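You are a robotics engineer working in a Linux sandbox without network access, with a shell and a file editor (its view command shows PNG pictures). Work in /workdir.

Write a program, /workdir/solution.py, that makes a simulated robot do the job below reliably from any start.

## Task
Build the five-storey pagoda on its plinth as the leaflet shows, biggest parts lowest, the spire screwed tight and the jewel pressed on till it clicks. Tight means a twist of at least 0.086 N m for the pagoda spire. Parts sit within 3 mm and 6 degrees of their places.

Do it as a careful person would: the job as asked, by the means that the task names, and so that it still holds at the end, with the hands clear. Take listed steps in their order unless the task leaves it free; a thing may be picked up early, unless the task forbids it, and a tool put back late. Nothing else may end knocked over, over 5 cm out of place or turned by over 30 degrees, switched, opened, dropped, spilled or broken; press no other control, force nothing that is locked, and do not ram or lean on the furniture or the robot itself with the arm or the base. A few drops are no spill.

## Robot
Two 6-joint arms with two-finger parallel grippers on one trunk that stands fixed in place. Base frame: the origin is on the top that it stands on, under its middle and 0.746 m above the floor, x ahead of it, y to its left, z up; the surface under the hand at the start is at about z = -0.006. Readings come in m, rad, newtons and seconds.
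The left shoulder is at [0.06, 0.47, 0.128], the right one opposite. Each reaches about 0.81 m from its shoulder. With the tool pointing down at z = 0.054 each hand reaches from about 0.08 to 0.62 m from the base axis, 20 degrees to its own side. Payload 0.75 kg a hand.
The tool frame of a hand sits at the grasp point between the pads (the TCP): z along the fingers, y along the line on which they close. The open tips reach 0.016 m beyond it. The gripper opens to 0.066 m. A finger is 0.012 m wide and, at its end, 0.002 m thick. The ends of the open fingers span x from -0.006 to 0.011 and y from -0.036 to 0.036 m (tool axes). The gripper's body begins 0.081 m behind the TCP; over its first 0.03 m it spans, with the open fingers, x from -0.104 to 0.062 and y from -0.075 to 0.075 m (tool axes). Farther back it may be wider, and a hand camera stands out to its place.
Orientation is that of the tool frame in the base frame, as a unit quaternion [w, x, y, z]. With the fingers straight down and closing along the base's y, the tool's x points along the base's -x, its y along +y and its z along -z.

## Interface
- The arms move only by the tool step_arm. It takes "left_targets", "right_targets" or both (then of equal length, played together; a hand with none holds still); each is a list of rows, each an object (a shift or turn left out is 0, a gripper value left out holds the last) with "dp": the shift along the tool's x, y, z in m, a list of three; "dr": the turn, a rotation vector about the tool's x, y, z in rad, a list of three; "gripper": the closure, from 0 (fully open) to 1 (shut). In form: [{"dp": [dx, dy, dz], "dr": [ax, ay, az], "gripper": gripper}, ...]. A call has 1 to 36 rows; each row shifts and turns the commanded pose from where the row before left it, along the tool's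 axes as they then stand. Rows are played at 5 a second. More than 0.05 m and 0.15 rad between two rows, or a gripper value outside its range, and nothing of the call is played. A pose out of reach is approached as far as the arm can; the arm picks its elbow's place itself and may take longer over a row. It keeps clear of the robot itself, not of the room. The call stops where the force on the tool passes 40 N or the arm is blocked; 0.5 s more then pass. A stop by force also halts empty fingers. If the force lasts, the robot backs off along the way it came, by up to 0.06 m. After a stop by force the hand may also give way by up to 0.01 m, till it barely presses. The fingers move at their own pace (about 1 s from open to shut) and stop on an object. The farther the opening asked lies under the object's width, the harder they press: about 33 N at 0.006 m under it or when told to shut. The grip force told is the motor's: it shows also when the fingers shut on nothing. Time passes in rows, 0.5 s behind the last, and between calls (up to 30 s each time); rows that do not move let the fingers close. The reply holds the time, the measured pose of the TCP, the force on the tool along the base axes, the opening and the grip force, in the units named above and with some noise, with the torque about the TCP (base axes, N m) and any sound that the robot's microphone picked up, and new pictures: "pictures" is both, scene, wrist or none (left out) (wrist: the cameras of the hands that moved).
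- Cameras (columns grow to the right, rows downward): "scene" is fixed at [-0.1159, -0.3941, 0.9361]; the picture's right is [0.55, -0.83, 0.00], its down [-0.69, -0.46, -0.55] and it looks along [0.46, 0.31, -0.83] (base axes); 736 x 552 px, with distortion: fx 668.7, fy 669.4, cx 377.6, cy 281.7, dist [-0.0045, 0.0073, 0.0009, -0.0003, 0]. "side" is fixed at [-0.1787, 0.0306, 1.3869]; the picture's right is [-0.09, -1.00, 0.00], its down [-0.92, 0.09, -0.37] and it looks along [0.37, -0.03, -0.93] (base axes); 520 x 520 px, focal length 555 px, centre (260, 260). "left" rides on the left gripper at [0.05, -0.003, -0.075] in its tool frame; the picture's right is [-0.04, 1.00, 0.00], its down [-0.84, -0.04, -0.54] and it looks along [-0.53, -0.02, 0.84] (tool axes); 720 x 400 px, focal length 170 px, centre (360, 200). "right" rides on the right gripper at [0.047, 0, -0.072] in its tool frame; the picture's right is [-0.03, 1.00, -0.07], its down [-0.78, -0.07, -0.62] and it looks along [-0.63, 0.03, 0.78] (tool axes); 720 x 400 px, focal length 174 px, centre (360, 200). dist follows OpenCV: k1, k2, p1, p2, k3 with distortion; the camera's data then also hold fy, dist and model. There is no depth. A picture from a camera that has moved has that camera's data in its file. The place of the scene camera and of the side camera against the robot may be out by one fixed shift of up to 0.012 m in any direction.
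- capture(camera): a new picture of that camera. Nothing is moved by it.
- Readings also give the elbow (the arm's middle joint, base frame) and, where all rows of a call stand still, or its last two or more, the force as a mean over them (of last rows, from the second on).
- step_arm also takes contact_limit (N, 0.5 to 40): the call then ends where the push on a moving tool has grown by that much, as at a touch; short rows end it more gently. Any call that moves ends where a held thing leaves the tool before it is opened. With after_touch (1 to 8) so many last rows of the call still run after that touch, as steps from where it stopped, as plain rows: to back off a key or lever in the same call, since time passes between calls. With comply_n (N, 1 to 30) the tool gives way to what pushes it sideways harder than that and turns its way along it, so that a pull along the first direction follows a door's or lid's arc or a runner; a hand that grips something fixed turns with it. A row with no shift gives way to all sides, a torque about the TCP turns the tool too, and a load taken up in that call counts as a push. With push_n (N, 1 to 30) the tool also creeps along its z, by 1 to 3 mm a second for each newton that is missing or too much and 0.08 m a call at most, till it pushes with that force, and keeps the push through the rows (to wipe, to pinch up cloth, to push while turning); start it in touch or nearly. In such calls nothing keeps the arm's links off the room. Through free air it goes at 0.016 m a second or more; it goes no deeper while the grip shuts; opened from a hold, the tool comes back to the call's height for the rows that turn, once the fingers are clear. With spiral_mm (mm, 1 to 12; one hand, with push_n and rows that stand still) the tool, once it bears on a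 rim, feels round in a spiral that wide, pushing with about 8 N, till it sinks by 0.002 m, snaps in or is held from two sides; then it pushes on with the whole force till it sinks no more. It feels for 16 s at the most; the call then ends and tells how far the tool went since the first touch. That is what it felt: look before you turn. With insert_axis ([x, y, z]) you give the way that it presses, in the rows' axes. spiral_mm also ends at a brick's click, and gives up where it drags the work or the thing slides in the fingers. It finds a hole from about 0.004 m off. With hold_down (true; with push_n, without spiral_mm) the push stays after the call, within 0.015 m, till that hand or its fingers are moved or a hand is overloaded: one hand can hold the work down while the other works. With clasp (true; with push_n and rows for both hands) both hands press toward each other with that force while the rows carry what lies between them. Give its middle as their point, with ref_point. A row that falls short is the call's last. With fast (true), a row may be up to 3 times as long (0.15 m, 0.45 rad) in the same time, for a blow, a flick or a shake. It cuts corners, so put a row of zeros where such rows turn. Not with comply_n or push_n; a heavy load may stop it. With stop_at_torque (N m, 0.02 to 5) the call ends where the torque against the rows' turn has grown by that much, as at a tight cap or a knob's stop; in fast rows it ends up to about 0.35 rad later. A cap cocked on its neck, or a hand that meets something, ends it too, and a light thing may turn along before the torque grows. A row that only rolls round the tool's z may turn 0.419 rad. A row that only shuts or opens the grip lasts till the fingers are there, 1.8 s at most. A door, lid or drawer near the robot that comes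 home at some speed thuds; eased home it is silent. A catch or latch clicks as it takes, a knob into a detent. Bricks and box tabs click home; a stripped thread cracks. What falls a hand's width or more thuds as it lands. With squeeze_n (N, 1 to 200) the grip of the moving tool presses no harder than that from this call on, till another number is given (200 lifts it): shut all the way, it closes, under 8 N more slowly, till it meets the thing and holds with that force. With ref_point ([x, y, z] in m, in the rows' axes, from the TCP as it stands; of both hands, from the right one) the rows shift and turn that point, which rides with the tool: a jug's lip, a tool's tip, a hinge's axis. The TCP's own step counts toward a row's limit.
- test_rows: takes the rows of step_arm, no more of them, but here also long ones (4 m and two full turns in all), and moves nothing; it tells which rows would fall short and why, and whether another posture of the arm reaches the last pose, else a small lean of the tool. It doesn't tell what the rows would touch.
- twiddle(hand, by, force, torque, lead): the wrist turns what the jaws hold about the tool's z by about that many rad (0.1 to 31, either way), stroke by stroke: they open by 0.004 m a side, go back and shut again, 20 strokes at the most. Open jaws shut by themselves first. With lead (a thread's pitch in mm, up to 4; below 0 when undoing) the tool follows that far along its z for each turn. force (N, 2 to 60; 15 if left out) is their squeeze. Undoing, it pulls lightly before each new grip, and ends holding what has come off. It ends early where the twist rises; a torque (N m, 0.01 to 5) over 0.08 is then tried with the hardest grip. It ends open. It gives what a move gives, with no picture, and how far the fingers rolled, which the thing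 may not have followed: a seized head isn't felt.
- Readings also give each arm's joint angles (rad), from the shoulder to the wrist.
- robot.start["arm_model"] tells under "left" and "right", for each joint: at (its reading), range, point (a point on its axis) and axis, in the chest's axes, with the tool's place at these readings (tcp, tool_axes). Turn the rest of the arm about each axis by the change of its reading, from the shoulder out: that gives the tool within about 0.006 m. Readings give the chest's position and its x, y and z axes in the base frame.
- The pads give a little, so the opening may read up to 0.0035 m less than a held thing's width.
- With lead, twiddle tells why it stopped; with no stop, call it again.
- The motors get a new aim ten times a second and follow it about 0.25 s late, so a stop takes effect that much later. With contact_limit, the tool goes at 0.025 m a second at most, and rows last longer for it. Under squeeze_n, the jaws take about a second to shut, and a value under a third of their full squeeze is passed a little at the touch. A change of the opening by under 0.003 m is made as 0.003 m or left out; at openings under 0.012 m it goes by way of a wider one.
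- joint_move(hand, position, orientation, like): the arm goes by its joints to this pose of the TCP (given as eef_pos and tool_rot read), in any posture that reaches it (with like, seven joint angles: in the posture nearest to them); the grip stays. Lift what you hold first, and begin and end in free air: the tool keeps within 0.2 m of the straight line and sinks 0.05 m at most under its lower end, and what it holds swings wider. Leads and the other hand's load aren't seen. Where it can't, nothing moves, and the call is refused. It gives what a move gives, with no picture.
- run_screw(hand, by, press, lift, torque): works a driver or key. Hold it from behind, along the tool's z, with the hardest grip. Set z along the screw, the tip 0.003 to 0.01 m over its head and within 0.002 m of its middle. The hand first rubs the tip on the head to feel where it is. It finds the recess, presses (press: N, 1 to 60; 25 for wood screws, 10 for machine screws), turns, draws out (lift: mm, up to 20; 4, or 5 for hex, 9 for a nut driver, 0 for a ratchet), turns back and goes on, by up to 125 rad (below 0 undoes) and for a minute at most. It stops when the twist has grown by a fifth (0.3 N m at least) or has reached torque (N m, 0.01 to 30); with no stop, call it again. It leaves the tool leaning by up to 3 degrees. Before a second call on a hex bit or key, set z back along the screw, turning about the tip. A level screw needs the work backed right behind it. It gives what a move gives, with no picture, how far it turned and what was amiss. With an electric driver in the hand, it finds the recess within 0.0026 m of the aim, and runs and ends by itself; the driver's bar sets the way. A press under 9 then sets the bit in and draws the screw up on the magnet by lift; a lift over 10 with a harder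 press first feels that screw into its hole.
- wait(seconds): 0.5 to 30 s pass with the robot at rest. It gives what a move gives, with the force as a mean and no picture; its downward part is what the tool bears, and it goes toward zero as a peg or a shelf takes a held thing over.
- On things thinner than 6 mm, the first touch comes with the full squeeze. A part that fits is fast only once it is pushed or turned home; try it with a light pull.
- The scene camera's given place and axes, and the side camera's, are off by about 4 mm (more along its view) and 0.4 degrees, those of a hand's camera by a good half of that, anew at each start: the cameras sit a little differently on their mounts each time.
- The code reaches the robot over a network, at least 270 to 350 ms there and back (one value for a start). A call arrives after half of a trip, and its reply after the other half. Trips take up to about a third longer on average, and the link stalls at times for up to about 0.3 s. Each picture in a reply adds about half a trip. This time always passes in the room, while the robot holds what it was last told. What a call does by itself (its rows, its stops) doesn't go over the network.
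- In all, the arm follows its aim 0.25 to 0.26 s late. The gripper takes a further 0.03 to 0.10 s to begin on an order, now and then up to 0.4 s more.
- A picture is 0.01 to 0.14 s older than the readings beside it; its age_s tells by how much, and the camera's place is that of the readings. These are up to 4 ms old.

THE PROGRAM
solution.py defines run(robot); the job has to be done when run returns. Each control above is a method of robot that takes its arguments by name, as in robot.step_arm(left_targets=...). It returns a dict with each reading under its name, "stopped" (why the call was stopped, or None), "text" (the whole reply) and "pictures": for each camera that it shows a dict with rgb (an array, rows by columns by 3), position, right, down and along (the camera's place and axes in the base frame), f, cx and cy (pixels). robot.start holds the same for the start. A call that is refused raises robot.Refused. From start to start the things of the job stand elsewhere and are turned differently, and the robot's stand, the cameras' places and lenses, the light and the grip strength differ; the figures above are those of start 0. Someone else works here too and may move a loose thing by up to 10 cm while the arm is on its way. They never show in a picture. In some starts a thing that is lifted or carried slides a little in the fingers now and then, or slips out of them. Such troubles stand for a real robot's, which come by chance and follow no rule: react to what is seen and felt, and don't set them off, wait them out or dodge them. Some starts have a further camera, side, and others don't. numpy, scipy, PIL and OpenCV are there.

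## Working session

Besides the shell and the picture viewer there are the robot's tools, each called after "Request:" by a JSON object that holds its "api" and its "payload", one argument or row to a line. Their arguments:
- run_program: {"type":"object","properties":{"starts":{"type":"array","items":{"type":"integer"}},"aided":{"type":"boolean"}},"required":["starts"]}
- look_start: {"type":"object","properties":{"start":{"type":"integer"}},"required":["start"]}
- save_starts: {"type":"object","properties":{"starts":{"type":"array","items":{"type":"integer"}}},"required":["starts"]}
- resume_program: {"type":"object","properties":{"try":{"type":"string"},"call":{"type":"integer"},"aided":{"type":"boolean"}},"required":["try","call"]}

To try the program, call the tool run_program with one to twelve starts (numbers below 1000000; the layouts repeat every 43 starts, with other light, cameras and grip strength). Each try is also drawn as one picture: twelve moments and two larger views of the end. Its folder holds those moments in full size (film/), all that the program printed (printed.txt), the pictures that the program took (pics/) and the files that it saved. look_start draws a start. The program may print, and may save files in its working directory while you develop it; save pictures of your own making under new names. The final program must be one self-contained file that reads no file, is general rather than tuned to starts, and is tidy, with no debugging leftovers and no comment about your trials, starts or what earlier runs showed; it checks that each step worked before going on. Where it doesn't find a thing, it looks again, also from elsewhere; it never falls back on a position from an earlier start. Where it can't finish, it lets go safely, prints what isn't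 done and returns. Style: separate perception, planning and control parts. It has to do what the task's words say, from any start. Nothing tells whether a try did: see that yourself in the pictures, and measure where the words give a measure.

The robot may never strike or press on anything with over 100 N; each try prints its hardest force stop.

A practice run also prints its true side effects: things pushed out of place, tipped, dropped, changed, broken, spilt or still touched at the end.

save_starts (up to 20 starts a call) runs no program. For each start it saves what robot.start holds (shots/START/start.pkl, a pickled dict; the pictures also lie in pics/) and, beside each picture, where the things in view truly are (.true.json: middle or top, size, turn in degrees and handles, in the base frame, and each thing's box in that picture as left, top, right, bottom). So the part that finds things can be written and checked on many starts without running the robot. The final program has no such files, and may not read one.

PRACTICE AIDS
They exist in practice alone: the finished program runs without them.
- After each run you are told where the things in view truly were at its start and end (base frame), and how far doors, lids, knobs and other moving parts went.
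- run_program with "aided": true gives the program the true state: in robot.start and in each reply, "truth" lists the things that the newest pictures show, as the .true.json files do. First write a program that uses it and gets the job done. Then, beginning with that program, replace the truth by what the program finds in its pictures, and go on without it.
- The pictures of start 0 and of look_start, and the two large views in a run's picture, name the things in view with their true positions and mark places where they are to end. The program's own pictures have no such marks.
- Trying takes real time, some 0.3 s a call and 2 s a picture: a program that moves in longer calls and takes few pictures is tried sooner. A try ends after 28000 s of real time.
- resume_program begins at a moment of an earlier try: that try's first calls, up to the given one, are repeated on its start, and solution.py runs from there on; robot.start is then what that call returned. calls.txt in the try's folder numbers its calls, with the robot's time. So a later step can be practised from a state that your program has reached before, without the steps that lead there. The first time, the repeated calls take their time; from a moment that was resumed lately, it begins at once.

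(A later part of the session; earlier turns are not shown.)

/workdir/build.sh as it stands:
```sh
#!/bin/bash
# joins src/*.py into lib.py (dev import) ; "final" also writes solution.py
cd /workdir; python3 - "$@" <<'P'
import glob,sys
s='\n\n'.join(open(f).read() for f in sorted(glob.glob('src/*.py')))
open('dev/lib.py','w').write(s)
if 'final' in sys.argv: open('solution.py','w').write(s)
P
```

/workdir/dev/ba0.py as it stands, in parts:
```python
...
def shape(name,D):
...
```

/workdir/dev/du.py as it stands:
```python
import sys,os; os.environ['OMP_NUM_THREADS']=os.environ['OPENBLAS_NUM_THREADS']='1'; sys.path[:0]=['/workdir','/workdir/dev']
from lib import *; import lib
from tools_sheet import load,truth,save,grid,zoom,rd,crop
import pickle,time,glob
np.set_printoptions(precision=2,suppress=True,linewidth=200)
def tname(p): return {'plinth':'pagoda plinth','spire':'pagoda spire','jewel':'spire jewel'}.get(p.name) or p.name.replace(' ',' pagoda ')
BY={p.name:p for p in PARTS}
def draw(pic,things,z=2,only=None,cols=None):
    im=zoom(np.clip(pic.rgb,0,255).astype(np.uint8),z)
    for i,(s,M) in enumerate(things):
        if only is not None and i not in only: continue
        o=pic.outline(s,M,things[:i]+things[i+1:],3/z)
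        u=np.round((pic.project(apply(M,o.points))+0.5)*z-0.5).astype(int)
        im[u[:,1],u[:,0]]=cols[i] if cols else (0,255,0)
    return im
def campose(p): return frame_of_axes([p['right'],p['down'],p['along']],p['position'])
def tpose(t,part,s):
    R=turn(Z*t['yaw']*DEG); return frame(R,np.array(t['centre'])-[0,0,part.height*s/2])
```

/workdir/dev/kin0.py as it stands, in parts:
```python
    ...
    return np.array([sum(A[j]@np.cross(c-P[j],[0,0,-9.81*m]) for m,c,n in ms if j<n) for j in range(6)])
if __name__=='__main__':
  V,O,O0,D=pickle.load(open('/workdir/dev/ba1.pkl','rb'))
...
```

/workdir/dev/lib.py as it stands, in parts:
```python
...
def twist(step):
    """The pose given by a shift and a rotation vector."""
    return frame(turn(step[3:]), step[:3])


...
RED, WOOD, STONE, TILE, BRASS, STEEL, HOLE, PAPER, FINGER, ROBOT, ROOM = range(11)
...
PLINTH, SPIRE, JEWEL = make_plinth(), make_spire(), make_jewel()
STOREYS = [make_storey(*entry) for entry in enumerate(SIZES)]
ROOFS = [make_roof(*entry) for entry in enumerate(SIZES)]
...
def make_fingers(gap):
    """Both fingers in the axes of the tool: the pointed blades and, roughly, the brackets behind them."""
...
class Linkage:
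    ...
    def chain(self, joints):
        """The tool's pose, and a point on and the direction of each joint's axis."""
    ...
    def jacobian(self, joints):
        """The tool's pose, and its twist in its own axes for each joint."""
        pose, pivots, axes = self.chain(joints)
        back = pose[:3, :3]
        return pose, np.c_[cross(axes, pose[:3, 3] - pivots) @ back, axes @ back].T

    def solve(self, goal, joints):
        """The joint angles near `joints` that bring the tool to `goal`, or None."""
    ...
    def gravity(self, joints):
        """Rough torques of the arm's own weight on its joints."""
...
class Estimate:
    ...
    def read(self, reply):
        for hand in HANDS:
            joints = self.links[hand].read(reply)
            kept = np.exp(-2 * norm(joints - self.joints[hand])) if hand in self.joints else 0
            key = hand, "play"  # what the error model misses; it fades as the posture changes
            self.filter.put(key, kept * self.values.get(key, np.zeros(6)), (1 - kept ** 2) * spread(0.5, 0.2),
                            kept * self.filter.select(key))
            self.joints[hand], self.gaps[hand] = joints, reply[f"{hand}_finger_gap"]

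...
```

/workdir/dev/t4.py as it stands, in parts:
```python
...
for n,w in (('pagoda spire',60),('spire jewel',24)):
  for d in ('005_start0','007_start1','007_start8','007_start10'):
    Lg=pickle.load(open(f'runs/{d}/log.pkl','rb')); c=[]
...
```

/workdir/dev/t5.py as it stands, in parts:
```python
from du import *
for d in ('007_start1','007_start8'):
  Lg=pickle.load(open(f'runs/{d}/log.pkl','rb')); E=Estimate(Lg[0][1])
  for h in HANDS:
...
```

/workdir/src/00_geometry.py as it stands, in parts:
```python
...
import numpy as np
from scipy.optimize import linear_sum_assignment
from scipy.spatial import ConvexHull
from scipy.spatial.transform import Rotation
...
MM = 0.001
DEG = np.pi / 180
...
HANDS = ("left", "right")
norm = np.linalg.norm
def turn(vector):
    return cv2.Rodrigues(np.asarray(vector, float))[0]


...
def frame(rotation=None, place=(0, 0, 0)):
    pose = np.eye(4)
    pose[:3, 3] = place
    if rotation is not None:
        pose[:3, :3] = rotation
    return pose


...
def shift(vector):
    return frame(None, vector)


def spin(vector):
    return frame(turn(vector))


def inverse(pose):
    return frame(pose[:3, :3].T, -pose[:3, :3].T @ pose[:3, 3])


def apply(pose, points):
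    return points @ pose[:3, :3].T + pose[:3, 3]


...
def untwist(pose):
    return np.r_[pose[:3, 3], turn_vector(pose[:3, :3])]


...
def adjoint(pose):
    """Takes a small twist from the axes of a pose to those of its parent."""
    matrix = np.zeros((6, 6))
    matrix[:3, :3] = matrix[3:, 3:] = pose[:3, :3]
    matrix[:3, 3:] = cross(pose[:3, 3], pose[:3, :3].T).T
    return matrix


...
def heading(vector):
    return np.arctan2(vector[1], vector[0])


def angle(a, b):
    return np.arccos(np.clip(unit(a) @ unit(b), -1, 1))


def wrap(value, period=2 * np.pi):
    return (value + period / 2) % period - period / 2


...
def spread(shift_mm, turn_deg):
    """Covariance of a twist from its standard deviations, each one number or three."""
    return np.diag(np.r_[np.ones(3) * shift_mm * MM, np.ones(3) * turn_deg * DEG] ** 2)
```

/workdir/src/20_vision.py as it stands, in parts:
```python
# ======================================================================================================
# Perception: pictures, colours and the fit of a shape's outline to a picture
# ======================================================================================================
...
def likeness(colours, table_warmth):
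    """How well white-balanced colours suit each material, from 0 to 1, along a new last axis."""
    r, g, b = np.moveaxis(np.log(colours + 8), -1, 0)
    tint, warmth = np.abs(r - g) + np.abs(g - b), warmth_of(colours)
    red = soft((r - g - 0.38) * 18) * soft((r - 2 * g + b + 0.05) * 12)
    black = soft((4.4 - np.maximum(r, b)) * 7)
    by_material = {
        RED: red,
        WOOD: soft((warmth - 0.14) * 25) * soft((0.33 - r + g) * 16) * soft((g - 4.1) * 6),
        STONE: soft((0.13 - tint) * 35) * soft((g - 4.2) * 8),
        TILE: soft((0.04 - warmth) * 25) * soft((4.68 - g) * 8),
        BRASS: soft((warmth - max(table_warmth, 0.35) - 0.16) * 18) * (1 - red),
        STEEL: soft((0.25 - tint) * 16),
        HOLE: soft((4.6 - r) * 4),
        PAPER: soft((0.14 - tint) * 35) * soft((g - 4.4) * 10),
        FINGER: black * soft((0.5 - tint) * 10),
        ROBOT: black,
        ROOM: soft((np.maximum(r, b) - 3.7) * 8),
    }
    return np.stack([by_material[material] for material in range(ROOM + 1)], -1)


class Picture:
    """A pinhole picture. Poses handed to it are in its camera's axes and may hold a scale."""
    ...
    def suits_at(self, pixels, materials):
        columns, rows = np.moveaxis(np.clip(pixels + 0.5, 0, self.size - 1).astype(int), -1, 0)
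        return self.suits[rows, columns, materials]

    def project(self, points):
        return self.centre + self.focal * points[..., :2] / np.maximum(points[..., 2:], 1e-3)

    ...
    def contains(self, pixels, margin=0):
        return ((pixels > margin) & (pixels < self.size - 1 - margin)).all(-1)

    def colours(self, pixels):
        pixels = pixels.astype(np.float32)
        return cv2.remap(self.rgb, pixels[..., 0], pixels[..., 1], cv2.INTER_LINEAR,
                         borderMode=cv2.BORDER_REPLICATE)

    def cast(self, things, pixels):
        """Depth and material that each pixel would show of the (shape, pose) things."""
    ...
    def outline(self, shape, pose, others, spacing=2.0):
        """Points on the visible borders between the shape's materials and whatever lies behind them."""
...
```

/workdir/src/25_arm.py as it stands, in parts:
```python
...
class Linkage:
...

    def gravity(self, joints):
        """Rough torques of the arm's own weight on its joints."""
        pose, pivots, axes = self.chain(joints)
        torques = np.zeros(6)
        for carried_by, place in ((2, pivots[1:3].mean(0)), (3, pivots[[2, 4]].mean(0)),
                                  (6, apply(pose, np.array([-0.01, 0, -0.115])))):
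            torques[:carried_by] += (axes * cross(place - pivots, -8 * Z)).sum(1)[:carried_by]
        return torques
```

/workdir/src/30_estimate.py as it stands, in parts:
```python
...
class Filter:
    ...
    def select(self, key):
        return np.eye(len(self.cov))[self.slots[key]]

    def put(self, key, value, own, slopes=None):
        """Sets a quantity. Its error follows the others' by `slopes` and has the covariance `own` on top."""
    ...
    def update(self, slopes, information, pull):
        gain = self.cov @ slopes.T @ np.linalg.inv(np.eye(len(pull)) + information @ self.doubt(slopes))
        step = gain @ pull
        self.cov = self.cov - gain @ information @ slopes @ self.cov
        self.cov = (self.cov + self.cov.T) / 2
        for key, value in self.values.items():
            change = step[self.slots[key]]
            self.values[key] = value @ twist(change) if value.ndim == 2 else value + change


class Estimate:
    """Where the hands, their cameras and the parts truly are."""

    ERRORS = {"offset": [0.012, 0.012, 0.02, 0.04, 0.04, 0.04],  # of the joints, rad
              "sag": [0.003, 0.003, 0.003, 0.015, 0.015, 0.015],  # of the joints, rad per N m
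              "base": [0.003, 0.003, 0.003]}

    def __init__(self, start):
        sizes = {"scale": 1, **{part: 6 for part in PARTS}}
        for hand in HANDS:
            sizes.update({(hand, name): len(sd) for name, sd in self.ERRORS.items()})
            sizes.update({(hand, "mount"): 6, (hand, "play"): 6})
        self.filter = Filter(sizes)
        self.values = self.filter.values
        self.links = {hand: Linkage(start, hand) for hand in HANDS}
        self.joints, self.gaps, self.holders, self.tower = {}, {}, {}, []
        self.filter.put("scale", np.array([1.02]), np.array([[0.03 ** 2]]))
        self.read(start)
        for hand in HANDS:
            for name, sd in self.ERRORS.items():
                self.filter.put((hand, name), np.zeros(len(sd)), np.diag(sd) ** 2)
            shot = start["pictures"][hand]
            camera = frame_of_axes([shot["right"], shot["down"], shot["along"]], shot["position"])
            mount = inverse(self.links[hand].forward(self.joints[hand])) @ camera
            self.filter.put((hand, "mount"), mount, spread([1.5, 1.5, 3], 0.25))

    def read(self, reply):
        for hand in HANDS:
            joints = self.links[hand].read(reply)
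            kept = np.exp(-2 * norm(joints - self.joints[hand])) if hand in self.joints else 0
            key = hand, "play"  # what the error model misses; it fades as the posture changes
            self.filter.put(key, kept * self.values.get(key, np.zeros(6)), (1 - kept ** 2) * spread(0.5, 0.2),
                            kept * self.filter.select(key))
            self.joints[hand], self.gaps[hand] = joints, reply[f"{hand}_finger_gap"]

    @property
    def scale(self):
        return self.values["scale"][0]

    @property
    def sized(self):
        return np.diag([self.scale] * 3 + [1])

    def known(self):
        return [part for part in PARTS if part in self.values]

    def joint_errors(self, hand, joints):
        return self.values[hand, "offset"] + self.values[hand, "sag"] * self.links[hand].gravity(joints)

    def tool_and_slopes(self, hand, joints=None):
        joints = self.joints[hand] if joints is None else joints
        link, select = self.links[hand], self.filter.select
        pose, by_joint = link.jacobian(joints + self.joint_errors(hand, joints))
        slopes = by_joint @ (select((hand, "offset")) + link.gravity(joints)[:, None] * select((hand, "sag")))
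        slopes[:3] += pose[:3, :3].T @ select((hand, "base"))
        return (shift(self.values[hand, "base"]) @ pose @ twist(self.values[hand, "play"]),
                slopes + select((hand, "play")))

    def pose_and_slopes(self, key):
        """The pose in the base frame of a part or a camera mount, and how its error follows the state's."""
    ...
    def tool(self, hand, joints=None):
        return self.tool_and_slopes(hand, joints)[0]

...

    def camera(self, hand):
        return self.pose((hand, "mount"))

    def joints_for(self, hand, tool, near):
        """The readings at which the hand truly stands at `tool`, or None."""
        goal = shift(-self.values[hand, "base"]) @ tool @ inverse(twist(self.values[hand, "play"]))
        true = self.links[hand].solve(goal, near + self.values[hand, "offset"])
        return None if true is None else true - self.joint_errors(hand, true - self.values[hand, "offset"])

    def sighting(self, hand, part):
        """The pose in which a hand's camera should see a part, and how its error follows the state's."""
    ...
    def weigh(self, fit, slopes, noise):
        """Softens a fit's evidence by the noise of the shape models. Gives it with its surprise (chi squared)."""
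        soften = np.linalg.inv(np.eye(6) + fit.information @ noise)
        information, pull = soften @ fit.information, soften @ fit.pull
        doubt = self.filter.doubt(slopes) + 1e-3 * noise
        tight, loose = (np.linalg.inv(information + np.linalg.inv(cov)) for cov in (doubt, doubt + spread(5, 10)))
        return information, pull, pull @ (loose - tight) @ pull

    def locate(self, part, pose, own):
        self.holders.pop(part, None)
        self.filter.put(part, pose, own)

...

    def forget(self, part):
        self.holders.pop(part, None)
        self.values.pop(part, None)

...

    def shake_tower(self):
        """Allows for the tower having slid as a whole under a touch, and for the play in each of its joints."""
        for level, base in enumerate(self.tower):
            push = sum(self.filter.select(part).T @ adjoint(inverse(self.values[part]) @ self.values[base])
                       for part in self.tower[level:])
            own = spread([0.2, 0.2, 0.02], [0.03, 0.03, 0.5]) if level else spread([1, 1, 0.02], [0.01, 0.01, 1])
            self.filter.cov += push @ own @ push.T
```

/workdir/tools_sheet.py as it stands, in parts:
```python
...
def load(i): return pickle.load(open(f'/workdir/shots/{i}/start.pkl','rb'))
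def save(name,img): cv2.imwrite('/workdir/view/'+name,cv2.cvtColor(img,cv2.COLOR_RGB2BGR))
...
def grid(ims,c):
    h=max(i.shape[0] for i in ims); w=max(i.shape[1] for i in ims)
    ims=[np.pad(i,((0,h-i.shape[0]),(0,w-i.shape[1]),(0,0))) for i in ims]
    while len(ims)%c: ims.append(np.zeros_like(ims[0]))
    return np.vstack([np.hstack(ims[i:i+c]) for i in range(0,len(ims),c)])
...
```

```bash
cd /workdir && sed -i 's/STONE: soft((0.13 - tint) \* 35)/STONE: soft((0.16 - tint) * 35)/; s/PAPER: soft((0.14 - tint) \* 35)/PAPER: soft((0.16 - tint) * 35)/' src/20_vision.py && cat > src/35_sight.py <<'P'
# ======================================================================================================
# Perception: following and finding the parts in the hand cameras' pictures
# ======================================================================================================

FINGER_COLOUR, STONE_COLOUR = np.array([30.4, 28.7, 26.8]), np.array([146.0, 146.0, 146.0])
WORK_ZONE = np.array([[-0.14, -0.62], [0.68, 0.62]])
GOOD_FIT = 0.6


def lattice(count):
    """Points that fill the square from -1 to 1."""
    return np.array(list(itertools.product(np.linspace(-1, 1, count), repeat=2)))


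def resting_poses(part):
    """The ways in which a part can lie on a level surface, with its middle over the origin."""
    if part.round:
        turns = [np.eye(3)] + [turn(Z * yaw * DEG) @ turn(Y * np.pi / 2) for yaw in range(0, 360, 15)]
    else:
        turns = [turn(Z * yaw * DEG) for yaw in range(0, 90, 10)]
    return [frame(rotation, [*-(rotation @ part.shape.middle)[:2], -(part.shape.points @ rotation[2]).min()])
            for rotation in turns]


class Sight:
    """One picture of a hand camera, read against the estimate as it stands."""

    def __init__(self, estimate, hand, picture):
        self.estimate, self.hand, self.picture = estimate, hand, picture
        self.seen = {}

    def things(self, but=()):
        """What stands in front of the camera, as (shape, pose) in its axes."""
        estimate, back = self.estimate, inverse(self.estimate.camera(self.hand))
        return ([(make_fingers(estimate.gaps[hand]), back @ estimate.tool(hand)) for hand in HANDS]
                + [(shape, back @ pose) for shape, pose in estimate.fixtures]
                + [(part.shape, back @ estimate.pose(part) @ estimate.sized)
                   for part in estimate.known() if part not in but])

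    def colours_of(self, material):
        pixels = (lattice(120) + 1) / 2 * (self.picture.size - 1)
        shown = (self.picture.cast(self.things(), pixels)[1] == material).reshape(120, 120)
        return self.picture.colours(pixels.reshape(120, 120, 2))[binary_erosion(shown)]

    def fit_fingers(self):
        """Learns from the fingers' outline how the camera sits on the hand."""
        estimate, key = self.estimate, (self.hand, "mount")
        slopes = -adjoint(estimate.values[key]) @ estimate.filter.select(key)
        fit = self.picture.fit(make_fingers(estimate.gaps[self.hand]), inverse(estimate.values[key]),
                               2 * estimate.filter.doubt(slopes) + spread(0.5, 0.05))
        if fit and fit.quality > GOOD_FIT:
            estimate.filter.update(slopes, *estimate.weigh(fit, slopes, spread(0.3, 0.2))[:2])

    def fit(self, part, start, doubt, others):
        fit = self.picture.fit(part.shape, start, doubt, others, self.estimate.scale)
        return fit if fit and fit.quality > GOOD_FIT and fit.count > (20 if part is JEWEL else 45) else None

    def absorb(self, part, start, fit):
        """Feeds the filter with a fit that began at `start`. A part that is far off is taken to have moved."""
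        estimate = self.estimate
        expected, slopes = estimate.sighting(self.hand, part)
        step = untwist(inverse(start) @ fit.pose)
        fit = fit._replace(pull=fit.pull + fit.information @ (untwist(inverse(expected) @ fit.pose) - step))
        to_camera = inverse(fit.pose)[:3, 3]
        blur = (0.1 * MM + 0.0012 * norm(to_camera)) * (1.5 if part.round else 1)
        lean = blur / part.shape.radius / DEG
        about_middle = adjoint(shift(part.shape.middle))
        noise = about_middle @ spread(blur / MM, [lean, lean, 90 if part.round else lean]) @ about_middle.T
        noise[:3, :3] += np.outer(to_camera, to_camera) * (blur / part.shape.radius) ** 2
        information, pull, surprise = estimate.weigh(fit, slopes, noise)
        if surprise > 30:
            if fit.quality < 0.75:
                return
            estimate.unsettle(part)
            slopes = estimate.sighting(self.hand, part)[1]
        estimate.filter.update(slopes, information, pull)
        self.seen[part] = fit.quality, surprise

    def follow(self, part):
        """Looks for a part where it is expected."""
        expected, slopes = self.estimate.sighting(self.hand, part)
        middle = apply(expected, part.shape.middle)
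        if norm(middle) > min(0.45, 0.1 + 10 * part.shape.radius) or middle[2] < 0.3 * norm(middle):
            return
        others, about_middle = self.things([part]), adjoint(shift(part.shape.middle))
        for slack in spread(0.7, 1.5), spread(4, 10):
            doubt = 2 * self.estimate.filter.doubt(slopes) + about_middle @ slack @ about_middle.T
            fit = self.fit(part, expected, doubt, others)
            if fit:
                self.absorb(part, expected, fit)
                return

    def follow_all(self):
        eye = self.estimate.camera(self.hand)[:3, 3]
        for part in sorted(self.estimate.known(),
                           key=lambda part: norm(self.estimate.pose(part)[:3, 3] - eye) / part.shape.radius):
            self.follow(part)

    def floor_map(self, height, but=(), cell=0.003):
        """The picture laid onto a level plane under the camera: places, and their likeness to each material.
        The likeness is zero where a known thing is in the way."""
        camera = self.estimate.camera(self.hand)
        radius = min(0.3, 1.3 * (camera[2, 3] - height))
        count = int(2 * radius / cell)
        flat = camera[:2, 3] + lattice(count) * radius
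        places = np.c_[flat, np.full(len(flat), height)]
        pixels = self.picture.project(apply(inverse(camera), places))
        free = (self.picture.contains(pixels, 2) & (norm(flat - camera[:2, 3], axis=1) < radius)
                & ((flat > WORK_ZONE[0]) & (flat < WORK_ZONE[1])).all(1))
        free[free] = np.isinf(self.picture.cast(self.things(but), pixels[free])[0])
        free = binary_erosion(free.reshape(count, count))
        suits = likeness(self.picture.colours(pixels.reshape(count, count, 2)), self.picture.table_warmth)
        return places.reshape(count, count, 3), suits * free[..., None]

    def spots(self, kind, but=()):
        """Places that look like a part of this kind and that no known thing explains, best first."""
        table = self.estimate.table
        places, suits = self.floor_map(table + (0.01 if kind in ("spire", "jewel") else 0.025), but)
        if kind == "plinth":
            stone = 1.4 * gaussian_filter(suits[..., STONE], 9) - 0.9 * gaussian_filter(suits[..., STONE], 3)
            response, least = stone * gaussian_filter(suits[..., WOOD], 3), 0.08
        elif kind in ("spire", "jewel"):
            response, least = gaussian_filter(suits[..., BRASS], 5 if kind == "spire" else 1.5), 0.12
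        else:
            response, least = gaussian_filter(suits[..., RED], 5), 0.12
        peaks = (response == maximum_filter(response, 9)) & (response > least)
        return places[peaks][np.argsort(-response[peaks])][:8]

    def match(self, part, pose, others):
        """Slides a part's silhouette over the picture to where its colours suit best: (score, pose there)."""
        picture, back = self.picture, inverse(self.estimate.camera(self.hand))
        seen = back @ pose @ self.estimate.sized
        corners = picture.project(apply(seen, part.bulk.points))
        pixels = corners.min(0) + (lattice(24) + 1) / 2 * np.ptp(corners, axis=0)
        material = picture.cast([(part.shape, seen)], pixels)[1]
        shown = (material != ROOM) & picture.contains(pixels) & np.isinf(picture.cast(others, pixels)[0])
        slides = np.c_[lattice(9), np.zeros(81)] * min(0.012, 0.5 * part.shape.radius)
        middles = picture.project(apply(back, apply(pose, part.shape.middle) + slides))
        suits = picture.suits_at(pixels[shown] + (middles - middles[40])[:, None], material[shown])
        weights = np.where(np.isin(material[shown], (TILE, STONE)), 0.25, 1)
        scores = (suits - 0.4) @ weights * np.prod(np.ptp(corners, axis=0))
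        return scores.max(), shift(slides[scores.argmax()]) @ pose

    def recognise(self, spot, parts, but=()):
        """Which of the parts lies at a spot: (part, fit), or None."""
        estimate, others = self.estimate, self.things(but)
        camera, camera_slopes = estimate.pose_and_slopes((self.hand, "mount"))
        level, findings = estimate.table + (0 if parts == [PLINTH] else 0.005), []
        for part in parts:
            matches = sorted((self.match(part, shift([*spot[:2], level]) @ pose, others[:2])
                              for pose in resting_poses(part)), key=lambda entry: -entry[0])
            for score, pose in matches[:6 if part.round else 2]:
                start, back = inverse(camera) @ pose, adjoint(frame(pose[:3, :3].T, part.shape.middle))
                doubt = (back @ spread(4, [4, 4, 10]) @ back.T
                         + estimate.filter.doubt(adjoint(inverse(start)) @ camera_slopes) / 4)
                fit = self.fit(part, start, doubt, others) if score > 0 else None
                if fit:
                    found = camera @ fit.pose
                    lowest = apply(found @ estimate.sized, part.shape.points)[:, 2].min()
                    foot = (lowest + found[2, 3]) / 2 if found[2, 2] > 0.9 else lowest
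                    leeway = 0.004 + np.sqrt(np.trace(doubt[:3, :3]) - 3 * 0.004 ** 2)
                    findings.append((fit.count * (fit.quality - 0.5), (foot - level) / leeway, part, fit))
        if not findings:
            return None
        kind = max(findings, key=lambda entry: entry[0])[2].kind
        _, off, part, fit = max((entry for entry in findings if entry[2].kind == kind),
                                key=lambda entry: entry[3].quality - 0.03 * entry[1] ** 2)
        return (part, fit) if abs(off) < 3 and fit.quality > 0.7 else None

    def search(self, parts, afresh=False):
        """Looks for loose parts, all of one look, at the spots that nothing explains yet.
        With `afresh` their present places explain nothing either."""
        estimate = self.estimate
        for spot in self.spots(parts[0].kind, parts if afresh else ()):
            wanted = [part for part in parts if part not in self.seen]
            finding = wanted and self.recognise(spot, wanted, wanted if afresh else ())
            if finding:
                part, fit = finding
                found = estimate.camera(self.hand) @ fit.pose
                if any(norm(estimate.middle(other) - apply(found, part.shape.middle)) < 0.015 for other in self.seen):
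                    continue
                if part is PLINTH and part in estimate.values:
                    yaw = heading((inverse(found) @ estimate.pose(part))[:, 0])
                    fit = self.fit(part, fit.pose @ spin(Z * (yaw - wrap(yaw, np.pi / 2))), spread(1, 1),
                                   self.things([part]))
                else:
                    estimate.locate(part, found)
                if fit:
                    self.absorb(part, fit.pose, fit)
P
python3 - <<'P'
s=open('src/00_geometry.py').read().replace("from scipy.optimize import linear_sum_assignment\n","from scipy.ndimage import binary_erosion, gaussian_filter, maximum_filter\n"); open('src/00_geometry.py','w').write(s)
s=open('src/30_estimate.py').read()
s=s.replace("self.joints, self.gaps, self.holders, self.tower = {}, {}, {}, []","self.joints, self.gaps, self.holders, self.tower, self.fixtures = {}, {}, {}, [], []")
a=s.index("    def locate(self"); b=s.index("    def forget(self")
s=s[:a]+'''    def locate(self, part, pose):
        """Notes a newly found part. The plinth stands level on the table and begins the tower."""
        self.holders.pop(part, None)
        if part is PLINTH:
            level = frame(turn(Z * heading(pose[:, 0])), [*pose[:2, 3], self.table])
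            self.filter.put(part, level, spread([50, 50, 10], [0.1, 0.1, 30]))
            self.tower = [part]
        else:
            self.filter.put(part, pose, spread(10, 15))

    def loosen(self, part, own):
        self.filter.put(part, self.values[part], own, self.filter.select(part))

    def unsettle(self, part):
        if part in self.tower:
            self.shake_tower(5)
        else:
            self.loosen(part, spread(10, 15))

'''+s[b:]
s=s.replace('''    def known(self):''','''    @property
    def table(self):
        return self.values[PLINTH][2, 3] if PLINTH in self.values else 0.0

    def known(self):''')
s=s.replace('''    def camera(self, hand):''','''    def middle(self, part):
        return apply(self.pose(part), part.shape.middle * self.scale)

    def camera(self, hand):''')
s=s.replace("def shake_tower(self):","def shake_tower(self, force=1):").replace("self.filter.cov += push @ own @ push.T","self.filter.cov += force ** 2 * push @ own @ push.T")
open('src/30_estimate.py','w').write(s)
P
./build.sh; cat > dev/t6.py <<'P'
from du import *
def short(p): return p.kind[:2]+(str((STOREYS+ROOFS).index(p)%5) if p.kind in('storey','roof') else '')
def replay(d,verbose=True):
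    Lg=pickle.load(open(f'runs/{d}/log.pkl','rb')); s=Lg[0][1]; E=Estimate(s); G={}; T={}
    for t,r in Lg: T.update({t['name']:t for t in r.get('truth',[])})
    for h in HANDS:
        f=Sight(E,h,Picture(s['pictures'][h])).colours_of(FINGER); G[h]=FINGER_COLOUR/f[f.sum(1)<np.percentile(f.sum(1),60)].mean(0)
        Sight(E,h,Picture(s['pictures'][h],G[h])).fit_fingers()
    V=[(h,r) for t,r in Lg for h in HANDS if h in r['pictures']]
    pl=np.array(T['pagoda plinth']['centre']); out=[]
    for ps in (0,1):
      n={h:0 for h in HANDS}
      for h,r in (sorted(V,key=lambda v:norm(v[1]['pictures'][v[0]]['position'][:2]-pl[:2])) if ps==0 else V):
        if ps==0 and n[h]>=4: continue
        t0=time.time(); E.read(r); S=Sight(E,h,Picture(r['pictures'][h],G[h],0.45))
        if ps==0: S.fit_fingers(); S.search([PLINTH],True); n[h]+=PLINTH in S.seen
        else:
            S.follow_all(); t1=time.time()
            for g in (STOREYS+ROOFS,[SPIRE],[JEWEL]):
                if any(p not in E.values for p in g): S.search(g)
            out.append((h,r,S.picture,E.camera(h),{p:E.pose(p) for p in E.known()}))
        if verbose: print(ps,h[0],'%.1fs %.3f %.1f'%(time.time()-t0,E.scale,E.table*1000),' '.join('%s:%d/%d'%(short(p),q*10,c) for p,(q,c) in S.seen.items()))
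    print(d,'scale',E.scale,T['pagoda plinth']['size'][0]/.12)
    for p in E.known(): t=T[tname(p)]; print(short(p),(E.middle(p)-t['centre'])*1000,'%.1f/%d'%(angle(E.pose(p)[:3,2],Z)/DEG,t['tilt']),end='; ')
    print()
    return E,out
if __name__=='__main__':
  for d in sys.argv[1:]:
    E,out=replay(d,len(sys.argv)==2); pickle.dump((E.scale,[(h,None,p,c,{q.name:M for q,M in P.items()}) for h,r,p,c,P in out if not p.__dict__.pop('suits',None) is 0]),open(f'/tmp/{d}.pkl','wb'))
    for h in HANDS: print(h,*[E.values[h,k]*1000 for k in ('offset','sag','base')])
P
python3 dev/t6.py 007_start1 2>&1 | cut -c1-700
```

```text
/workdir/dev/t6.py:29: SyntaxWarning: "is not" with 'int' literal. Did you mean "!="?
  E,out=replay(d,len(sys.argv)==2); pickle.dump((E.scale,[(h,None,p,c,{q.name:M for q,M in P.items()}) for h,r,p,c,P in out if not p.__dict__.pop('suits',None) is 0]),open(f'/tmp/{d}.pkl','wb'))
0 l 0.1s 0.998 -7.4 pl:9/3
0 l 0.1s 1.005 -8.2 pl:9/14
0 l 0.1s 1.008 -6.2 pl:9/1
0 r 0.4s 1.008 -6.2 
0 r 0.2s 1.008 -6.2 
0 r 0.1s 1.007 -4.3 pl:9/3
0 r 0.1s 1.008 -4.4 pl:9/2
0 r 0.1s 1.011 -4.8 pl:9/1
0 r 0.2s 1.010 -4.8 
0 l 0.4s 1.011 -4.8 
0 l 0.1s 1.010 -5.7 pl:9/5
0 r 0.1s 1.012 -5.5 pl:9/2
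1 l 2.7s 1.013 -7.0 pl:9/1 ro1:9/0 st0:8/0 st2:9/0 ro3:8/0
1 r 1.9s 1.005 -6.0 pl:9/4 st2:6/7 st1:9/0 st3:9/0 ro4:9/0 st4:9/0
1 r 0.1s 1.005 -6.2 pl:9/2 ro4:7/149 st0:7/95
1 r 0.4s 1.004 -5.6 ro4:8/4 st1:7/8 st3:8/7 st4:8/13 je:7/0
1 r 0.3s 1.002 -5.4 pl:9/1 ro4:9/0 st0:9/4 st2:6/22 st3:9/2 st4:8/6
1 r 0.1s 1.002 -4.7 pl:9/1 ro4:9/2 st0:8/7 st3:9/6 st1:8/6 st4:8/8 st2:7/67
1 r 0.3s 1.001 -4.6 pl:8/1 ro4:9/0 st0:8/1 st1:7/1 st2:7/5
1 r 0.4s 1.002 -4.2 pl:9/2 ro4:9/1 st0:9/13 ro1:8/14 st2:10/4 st1:7/0 st3:7/0 st4:6/2
1 r 0.3s 1.003 -4.2 pl:10/0 ro4:9/1 st0:6/1 st1:8/0 st3:8/1 st4:8/1
1 r 0.1s 1.003 -4.1 pl:9/1 ro1:9/136 ro4:8/2 st2:7/3
1 r 0.1s 1.004 -4.2 pl:9/1 ro4:7/15 ro1:9/2 st2:9/8
1 r 0.1s 1.004 -4.1 pl:9/2 ro1:8/1
1 r 0.1s 1.004 -4.1 pl:9/0 ro1:9/0
1 r 0.1s 1.005 -4.0 pl:9/2 ro1:9/0
1 r 0.1s 1.005 -4.1 pl:9/1 ro1:9/0
1 r 0.1s 1.004 -4.1 pl:9/3 ro1:9/1 ro4:10/1 st1:8/0
1 r 0.3s 1.004 -4.0 st3:9/4 st1:9/5 je:6/1
1 r 0.3s 1.004 -4.4 st4:7/9 st3:7/2 st0:10/1 st1:7/1 st2:9/5 je:6/2
1 r 0.3s 1.004 -4.5 ro4:9/2 st3:7/1 st1:7/1 st2:6/0
1 r 0.3s 1.004 -4.6 st4:9/4 st3:8/2 ro4:10/1 pl:8/2 st1:8/1
1 r 0.3s 1.004 -4.6 st4:7/3 st3:7/1 st0:10/0 st1:8/1 st2:9/3 je:6/1
1 r 0.3s 1.004 -4.4 st4:7/1 st3:8/1 st1:8/1 je:6/1
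1 r 0.3s 1.004 -4.5 st0:9/3 ro4:7/1
1 r 0.3s 1.004 -4.5 st4:7/2 ro4:8/0 st3:7/2 st1:8/0
1 r 0.3s 1.004 -4.5 st4:7/7 st2:8/0
1 r 0.1s 1.004 -4.5 st0:9/2 st4:7/0 ro4:8/0 st3:6/3 st1:8/1
1 r 0.3s 1.003 -4.5 st4:6/0 ro4:9/0 st3:7/2 st1:8/0
1 r 0.1s 1.004 -4.5 st4:7/0 ro4:8/0 st3:8/2 st1:8/1
1 l 0.8s 1.004 -4.2 ro1:8/5 ro3:8/2 pl:9/1 ro0:9/0 ro2:8/0
1 l 0.2s 1.005 -4.3 ro1:8/1 ro0:9/229 ro3:8/29 ro2:8/32
1 l 0.7s 1.005 -4.1 ro0:8/3 ro1:8/6 ro2:7/8 ro3:8/14 pl:9/1
1 l 0.1s 1.005 -4.3 ro1:8/2 ro0:9/2 ro2:7/9 pl:9/1
1 l 0.1s 1.005 -4.0 ro1:7/3 ro0:9/0 ro2:7/6 pl:8/31 ro3:8/4
1 l 0.4s 1.005 -3.9 ro1:7/0 ro0:9/0 ro2:8/46 ro3:7/4
1 l 0.1s 1.005 -3.8 ro1:8/2 ro0:8/1 ro2:9/0
1 l 0.4s 1.005 -4.0 pl:9/22 ro1:8/22 ro2:9/6 ro4:9/1 st0:7/0 st2:9/1
1 l 0.3s 1.005 -4.1 pl:9/2 ro1:7/17 ro2:9/1 ro4:9/1 st2:9/0 st1:8/0
1 l 0.1s 1.005 -4.2 pl:8/5 ro4:9/0 st2:9/0
1 l 0.3s 1.005 -4.0 pl:9/2 ro2:9/1 ro4:9/0 st2:9/1
1 l 0.2s 1.005 -4.2 ro1:7/12 pl:8/22 ro2:8/2 ro4:9/0 st0:7/1 st2:9/1
1 l 0.1s 1.005 -4.3 pl:9/5 ro4:9/0 st2:8/0
1 l 0.2s 1.005 -4.2 pl:9/5 ro2:8/1 ro4:9/1 st2:6/0
007_start1 scale 1.005224227418054 1.0083333333333333
pl [-0.42  0.85 -1.81] 0.3/0; st0 [ 3.01 -0.61 -2.68] 0.8/0; ro0 [-5.59  2.2  -1.79] 0.1/0; st1 [ 3.97  2.93 -3.79] 0.9/0; ro1 [-2.7   1.35 -3.22] 0.4/0; st2 [ 1.2  -0.85 -3.13] 0.4/0; ro2 [-3.26  3.27 -2.09] 0.3/0; st3 [ 4.45  0.71 -3.58] 0.3/0; ro3 [-5.48  0.39 -2.92] 6.1/5; st4 [ 4.87  0.14 -3.6 ] 0.3/0; ro4 [ 2.1   1.96 -3.38] 0.3/0; je [147.53   6.01  -2.32] 100.4/90; 
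left [-11.04  -3.99  24.69   7.45   6.63 -56.27] [ 0.   -0.08 -2.64 -9.32  4.85 -0.05] [ 0.99 -0.54  0.5 ]
right [ 22.5    2.68   0.13 -27.47 -28.94 -30.35] [ 0.   -0.34 -1.41  0.9   2.63 -0.05] [-0.38 -2.2  -3.33]
```

```bash
cd /workdir && sed -i 's/ if not p.__dict__.pop(.suits.,None) is 0\]/ if [p.__dict__.pop("suits",0)]]/' dev/t6.py && cat > dev/t7.py <<'P'
from t6 import *
# free-camera bundle adjustment from fits, then regress the kinematic errors
def ba(E,out):
    P={p:E.pose(p) for p in E.known() if not p.round}; ps=list(P); C=[o[3] for o in out]; s=E.scale; S=np.diag([s]*3+[1])
    for it in range(3):
        n=6*(len(ps)+len(C)); H=np.eye(n)*1e-2; g=np.zeros(n); H[:6,:6]+=1e12*np.eye(6)
        for k,(h,r,pic,_,_) in enumerate(out):
            Ci=inverse(C[k]); fing=[(make_fingers(r[h+'_finger_gap']),inverse(E.values[h,'mount']))]
            for j,p in enumerate(ps):
                M=Ci@P[p]
                if norm(M[:3,3])>0.42 or M[2,3]<0.3*norm(M[:3,3]): continue
                f=pic.fit(p.shape,M,spread(1.5,2),fing+[(q.shape,Ci@P[q]@S) for q in ps if q is not p],s)
                if not f or f.quality<0.7 or f.count<45: continue
                tc=inverse(M)[:3,3]; b=1e-4+.0012*norm(tc); N=spread(b/MM,b/p.shape.radius/DEG); N[:3,:3]+=np.outer(tc,tc)*(b/p.shape.radius)**2
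                so=np.linalg.inv(np.eye(6)+f.information@N); J=np.c_[np.eye(6),-adjoint(inverse(M))]; ix=np.r_[6*j+np.arange(6),6*(len(ps)+k)+np.arange(6)]
                H[np.ix_(ix,ix)]+=J.T@so@f.information@J; g[ix]+=J.T@so@f.pull
        Cv=np.linalg.inv(H); d=(Cv@g).reshape(-1,6)
        for j,p in enumerate(ps): P[p]=P[p]@twist(d[j])
        C=[c@twist(x) for c,x in zip(C,d[len(ps):])]
    return C,[Cv[6*(len(ps)+k):,6*(len(ps)+k):][:6,:6] for k in range(len(C))]
R={}
for d in ('005_start0','007_start1','007_start8','007_start10'):
    E,out=replay(d,False); C,Cv=ba(E,out)
    R[d]=(E.links,{h:E.values[h,'mount'] for h in HANDS},[(o[0],E.links[o[0]].read(o[1]),c,v) for o,c,v in zip(out,C,Cv)])
    pickle.dump((E.scale,[(o[0],o[1][o[0]+'_finger_gap'],o[2],c,E.values[o[0],'mount']) for o,c in zip(out,C) if [o[2].__dict__.pop("suits",0)]],{p.name:E.pose(p) for p in E.known()}),open(f'/tmp/{d}.pkl','wb'))
pickle.dump(R,open('/tmp/cams.pkl','wb'))
P
python3 dev/t7.py 2>&1 | cut -c1-600
cat > dev/t8.py <<'P'
from du import *
R=pickle.load(open('/tmp/cams.pkl','rb')); from scipy.linalg import block_diag; from scipy.optimize import minimize
sets=[]
for d,(L,Mt,V) in R.items():
  for h in HANDS:
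    Y=[];N=[];B=[];Js=[];prev=None; sg=np.zeros(6)
    for hh,q,C,Cv in V:
        if hh!=h: continue
        if prev is not None:
            if norm(q-prev)<0.003: continue
            sg=np.where(np.abs(q-prev)>0.01,np.sign(q-prev),sg)
        prev=q
        if np.trace(Cv[:3,:3])>0.004**2: continue
        M,J=L[h].jacobian(q); g=L[h].gravity(q); A=adjoint(Mt[h]); _,pv,ax=L[h].chain(q); Rt=M[:3,:3].T; Ai=adjoint(inverse(M))
        y=untwist(inverse(M)@C@inverse(Mt[h])); dq=L[h].solve(C@inverse(Mt[h]),q)-q; Y.append(J@dq); N.append(A@Cv@A.T); Js.append(J)
        t=lambda *v: np.vstack([Rt@np.array(v).T,np.zeros((3,len(v)))])
        B.append(dict(off=J,mount=A*([1]*3+[2]*3),base=Ai[:,:3],tilt=Ai[:,3:5],sag=J*g*[1,1,1,4,4,4],gsign=J*np.tanh(g/0.03),dsign=J*sg,gain=J*(q-L[h].at),sin=np.c_[J*np.sin(q),J*np.cos(q)],sin2=np.c_[J*np.sin(2*q),J*np.cos(2*q)],links=t(pv[2]-pv[1],pv[4]-pv[2],M[:3,3]-pv[4]),sc=t(M[:3,3])))
    if len(Y)>5: sets.append((np.hstack(Y),block_diag(*N),{k:np.vstack([b[k] for b in B]) for k in B[0]},Js,d,h))
keys=list(sets[0][2])+['j%d'%i for i in range(6)]+['N']
Ks=[[B[k]@B[k].T for k in B]+[block_diag(*[np.outer(J[:,i],J[:,i]) for J in Js]) for i in range(6)]+[N] for y,N,B,Js,d,h in sets]
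def f(x):
    v=0; gr=np.zeros(len(x))
    for S,K in zip(sets,Ks):
        C=sum(np.exp(2*a)*k for a,k in zip(x,K)); Ci=np.linalg.inv(C); a=Ci@S[0]; v+=S[0]@a+np.linalg.slogdet(C)[1]; gr+=[2*np.exp(2*b)*((Ci*k).sum()-a@k@a) for b,k in zip(x,K)]
    return v,gr
r=minimize(f,np.log([.005]*(len(keys)-1)+[1]),jac=True,method='L-BFGS-B',bounds=[(-10,1)]*len(keys)); print({k:float('%.2g'%v) for k,v in zip(keys,np.exp(r.x))})
for S,K in zip(sets,Ks):
    a=np.linalg.solve(sum(np.exp(2*a)*k for a,k in zip(r.x,K)),S[0]); print(S[4],S[5][0],len(S[3]),*[k+str((np.exp(2*r.x[keys.index(k)])*S[2][k].T@a*1000).round().astype(int)) for k in ('off','sag','gsign','dsign','gain')])
P
python3 dev/t8.py
```

```text
005_start0 scale 1.0013455729393732 1.0083333333333333
pl [-11.4  -24.27  -1.62] 0.3/0; st0 [-7.63 -5.42 -2.09] 0.3/0; ro0 [-1.6  -8.64 -2.52] 0.4/0; st1 [-10.39  -6.78  -1.7 ] 13.2/13; ro1 [-3.69 -8.27 -1.99] 0.2/0; st2 [-7.05 -4.96 -2.99] 0.4/0; ro2 [-3.07 -6.11 -2.21] 0.3/0; st3 [-9.73 -7.02 -2.61] 0.2/0; ro3 [-0.68 -7.45 -2.18] 0.6/0; st4 [-7.8  -6.69 -2.59] 0.8/0; ro4 [-8.01 -8.07 -1.77] 0.4/0; sp [-6.89 -9.92 -3.24] 91.7/94; je [194.97  -8.17  -4.82] 87.1/0; 
007_start1 scale 1.005224227418054 1.0083333333333333
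pl [-0.42  0.85 -1.81] 0.3/0; st0 [ 3.01 -0.61 -2.68] 0.8/0; ro0 [-5.59  2.2  -1.79] 0.1/0; st1 [ 3.97  2.93 -3.79] 0.9/0; ro1 [-2.7   1.35 -3.22] 0.4/0; st2 [ 1.2  -0.85 -3.13] 0.4/0; ro2 [-3.26  3.27 -2.09] 0.3/0; st3 [ 4.45  0.71 -3.58] 0.3/0; ro3 [-5.48  0.39 -2.92] 6.1/5; st4 [ 4.87  0.14 -3.6 ] 0.3/0; ro4 [ 2.1   1.96 -3.38] 0.3/0; je [147.53   6.01  -2.32] 100.4/90; 
007_start8 scale 1.0167429845476337 1.0166666666666666
pl [-0.97 -3.49 -5.25] 0.0/0; st0 [-3.24 -3.9  -3.89] 9.5/9; ro0 [-0.98 -3.53 -5.96] 0.2/0; st1 [-1.9  -4.96 -4.07] 0.6/0; ro1 [-1.92 -5.19 -5.02] 0.8/0; st2 [-3.1  -3.63 -4.73] 0.2/0; ro2 [-2.09 -4.11 -5.44] 0.3/0; st3 [-1.9  -4.02 -4.86] 0.4/0; ro3 [-0.98 -3.59 -6.24] 0.4/0; st4 [-2.25 -4.54 -3.55] 0.9/0; ro4 [-1.62 -4.34 -4.52] 0.4/0; sp [-3.03 -5.55 -4.5 ] 93.6/94; je [95.38 40.32  2.12] 97.4/90; 
007_start10 scale 1.0701186217178058 1.0750000000000002
pl [-12.65   1.3   -0.06] 0.2/0; st0 [-13.23   2.38  -0.59] 0.4/0; ro0 [-14.91  -0.03  -1.12] 0.4/0; st1 [-12.56   2.19  -0.35] 0.1/0; ro1 [-12.66   1.18  -1.84] 0.1/0; st2 [-12.74   2.29  -0.71] 0.2/0; ro2 [-11.66  -1.31   1.71] 1.7/0; st3 [-12.55   2.94  -0.92] 1.5/0; ro3 [-13.53   2.14  -0.48] 0.2/0; st4 [-13.12   1.97  -0.22] 0.4/0; ro4 [-13.33   1.48  -2.03] 0.2/0; sp [-12.45   2.89  -3.12] 96.0/95; je [387.89 407.3   11.77] 85.6/90; 
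{'off': 0.025, 'mount': 0.00011, 'base': 0.007, 'tilt': 0.0059, 'sag': 4.5e-05, 'gsign': 4.5e-05, 'dsign': 4.5e-05, 'gain': 0.00085, 'sin': 8.6e-05, 'sin2': 0.00067, 'links': 0.0015, 'sc': 0.0035, 'j0': 0.00042, 'j1': 0.00029, 'j2': 4.5e-05, 'j3': 0.0011, 'j4': 4.5e-05, 'j5': 5.5e-05, 'N': 0.99}
005_start0 l 14 off[31  3 -3  6 -6  6] sag[0 0 0 0 0 0] gsign[0 0 0 0 0 0] dsign[0 0 0 0 0 0] gain[0 0 0 0 0 1]
005_start0 r 28 off[-21  -1   3 -26  11 -34] sag[0 0 0 0 0 0] gsign[0 0 0 0 0 0] dsign[0 0 0 0 0 0] gain[ 0  0 -1  0  0  1]
007_start1 l 13 off[ -8 -12  17   3  10 -50] sag[0 0 0 0 0 0] gsign[0 0 0 0 0 0] dsign[0 0 0 0 0 0] gain[0 0 0 0 0 1]
007_start1 r 24 off[ 25   3  -9 -30 -28 -29] sag[0 0 0 0 0 0] gsign[0 0 0 0 0 0] dsign[0 0 0 0 0 0] gain[0 0 0 0 0 0]
007_start8 l 15 off[-11   8   9  68 -13 -17] sag[0 0 0 0 0 0] gsign[0 0 0 0 0 0] dsign[0 0 0 0 0 0] gain[0 0 0 0 0 0]
007_start8 r 21 off[-20  -4  -1  40 -11  -4] sag[0 0 0 0 0 0] gsign[0 0 0 0 0 0] dsign[0 0 0 0 0 0] gain[0 0 0 0 0 0]
007_start10 l 15 off[ 6  1 -2 -7 48 58] sag[0 0 0 0 0 0] gsign[0 0 0 0 0 0] dsign[0 0 0 0 0 0] gain[1 0 0 0 0 0]
007_start10 r 19 off[-12   3   3  51  34 -50] sag[0 0 0 0 0 0] gsign[0 0 0 0 0 0] dsign[0 0 0 0 0 0] gain[-1  0  0  0  0  0]
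```

```bash
cd /workdir && python3 - <<'P'
s=open('src/30_estimate.py').read()
a=s.index("        self.cov = (self.cov + self.cov.T) / 2"); b=s.index("class Estimate")
s=s[:a]+'''        carry = np.eye(len(step))
        for key, value in self.values.items():
            slot = self.slots[key]
            if value.ndim == 2:
                self.values[key] = value @ twist(step[slot])
                carry[slot, slot] = adjoint(inverse(twist(step[slot])))
            else:
                self.values[key] = value + step[slot]
        self.cov = carry @ (self.cov + self.cov.T) @ carry.T / 2


'''+s[b:]
a=s.index('    ERRORS = {'); b=s.index("    def __init__(self, start)")
s=s[:a]+'''    ERRORS = {"offset": [0.02, 0.01, 0.015, 0.04, 0.03, 0.04], "base": [0.001] * 3}  # of joints, of shoulder

'''+s[b:]
a=s.index('    def joint_errors'); b=s.index("        slopes[:3] += pose[:3, :3].T")
s=s[:a]+'''    def tool_and_slopes(self, hand, joints=None):
        joints, select = self.joints[hand] if joints is None else joints, self.filter.select
        pose, by_joint = self.links[hand].jacobian(joints + self.values[hand, "offset"])
        slopes = by_joint @ select((hand, "offset"))
'''+s[b:]
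s=s.replace('true - self.joint_errors(hand, true - self.values[hand, "offset"])','true - self.values[hand, "offset"]').replace("spread(0.5, 0.2)","spread(0.35, 0.12)")
open('src/30_estimate.py','w').write(s)
s=open('src/25_arm.py').read(); s=s[:s.index("\n    def gravity")]; open('src/25_arm.py','w').write(s)
s=open('dev/t6.py').read().replace("'sag',","").replace("        if verbose: print(","""        for p,(q,c) in S.seen.items():
            if c>30 or (p not in FIRST and p.round): BAD.extend([FIRST.get(p,shot(S,p)),shot(S,p)][c<=30:])
            FIRST[p]=shot(S,p)
        if verbose: print(""").replace("def replay(d,verbose=True):\n","BAD=[]\ndef replay(d,verbose=True):\n    FIRST={}\n")+"  save('sheet.png',grid(BAD[:35],7))\n"
open('dev/t6.py','w').write(s)
open('dev/du.py','a').write('''def short(p): return p.kind[:2]+(str((STOREYS+ROOFS).index(p)%5) if p.kind in('storey','roof') else '')
def shot(S,p,size=220,pose=None):
    E=S.estimate; M=(inverse(E.camera(S.hand))@E.pose(p) if pose is None else pose)@E.sized; pic=S.picture
    u=pic.project(apply(M,p.shape.points)); c=(u.min(0)+u.max(0))/2; w=min(400,np.ptp(u,axis=0).max()*1.3+10); z=size/w
    im=cv2.warpAffine(np.clip(pic.rgb,0,255).astype(np.uint8),np.c_[np.eye(2)*z,size/2-c*z],(size,size),flags=cv2.INTER_CUBIC)
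    o=pic.outline(p.shape,M,S.things([p]),4/z); v=np.clip(((pic.project(apply(M,o.points))-c)*z+size/2).round().astype(int),0,size-1); im[v[:,1],v[:,0]]=(0,255,0)
    cv2.putText(im,short(p)+' %.2f/%d'%S.seen.get(p,(0,0)),(2,12),0,.45,(255,255,0)); return im
''')
P
./build.sh;  python3 dev/t6.py 005_start0 007_start1 007_start8 007_start10 2>&1 | cut -c1-500
```

```text
Traceback (most recent call last):
  File "/workdir/dev/t6.py", line 34, in <module>
    E,out=replay(d,len(sys.argv)==2); pickle.dump((E.scale,[(h,None,p,c,{q.name:M for q,M in P.items()}) for h,r,p,c,P in out if [p.__dict__.pop("suits",0)]]),open(f'/tmp/{d}.pkl','wb'))
          ~~~~~~^^^^^^^^^^^^^^^^^^^^
  File "/workdir/dev/t6.py", line 25, in replay
    if c>30 or (p not in FIRST and p.round): BAD.extend([FIRST.get(p,shot(S,p)),shot(S,p)][c<=30:])
                                                        ~~~~~~~~~~~~~~~~~~~~~~~~~~~~~~~~~~^^^^^^^^
TypeError: slice indices must be integers or None or have an __index__ method
```

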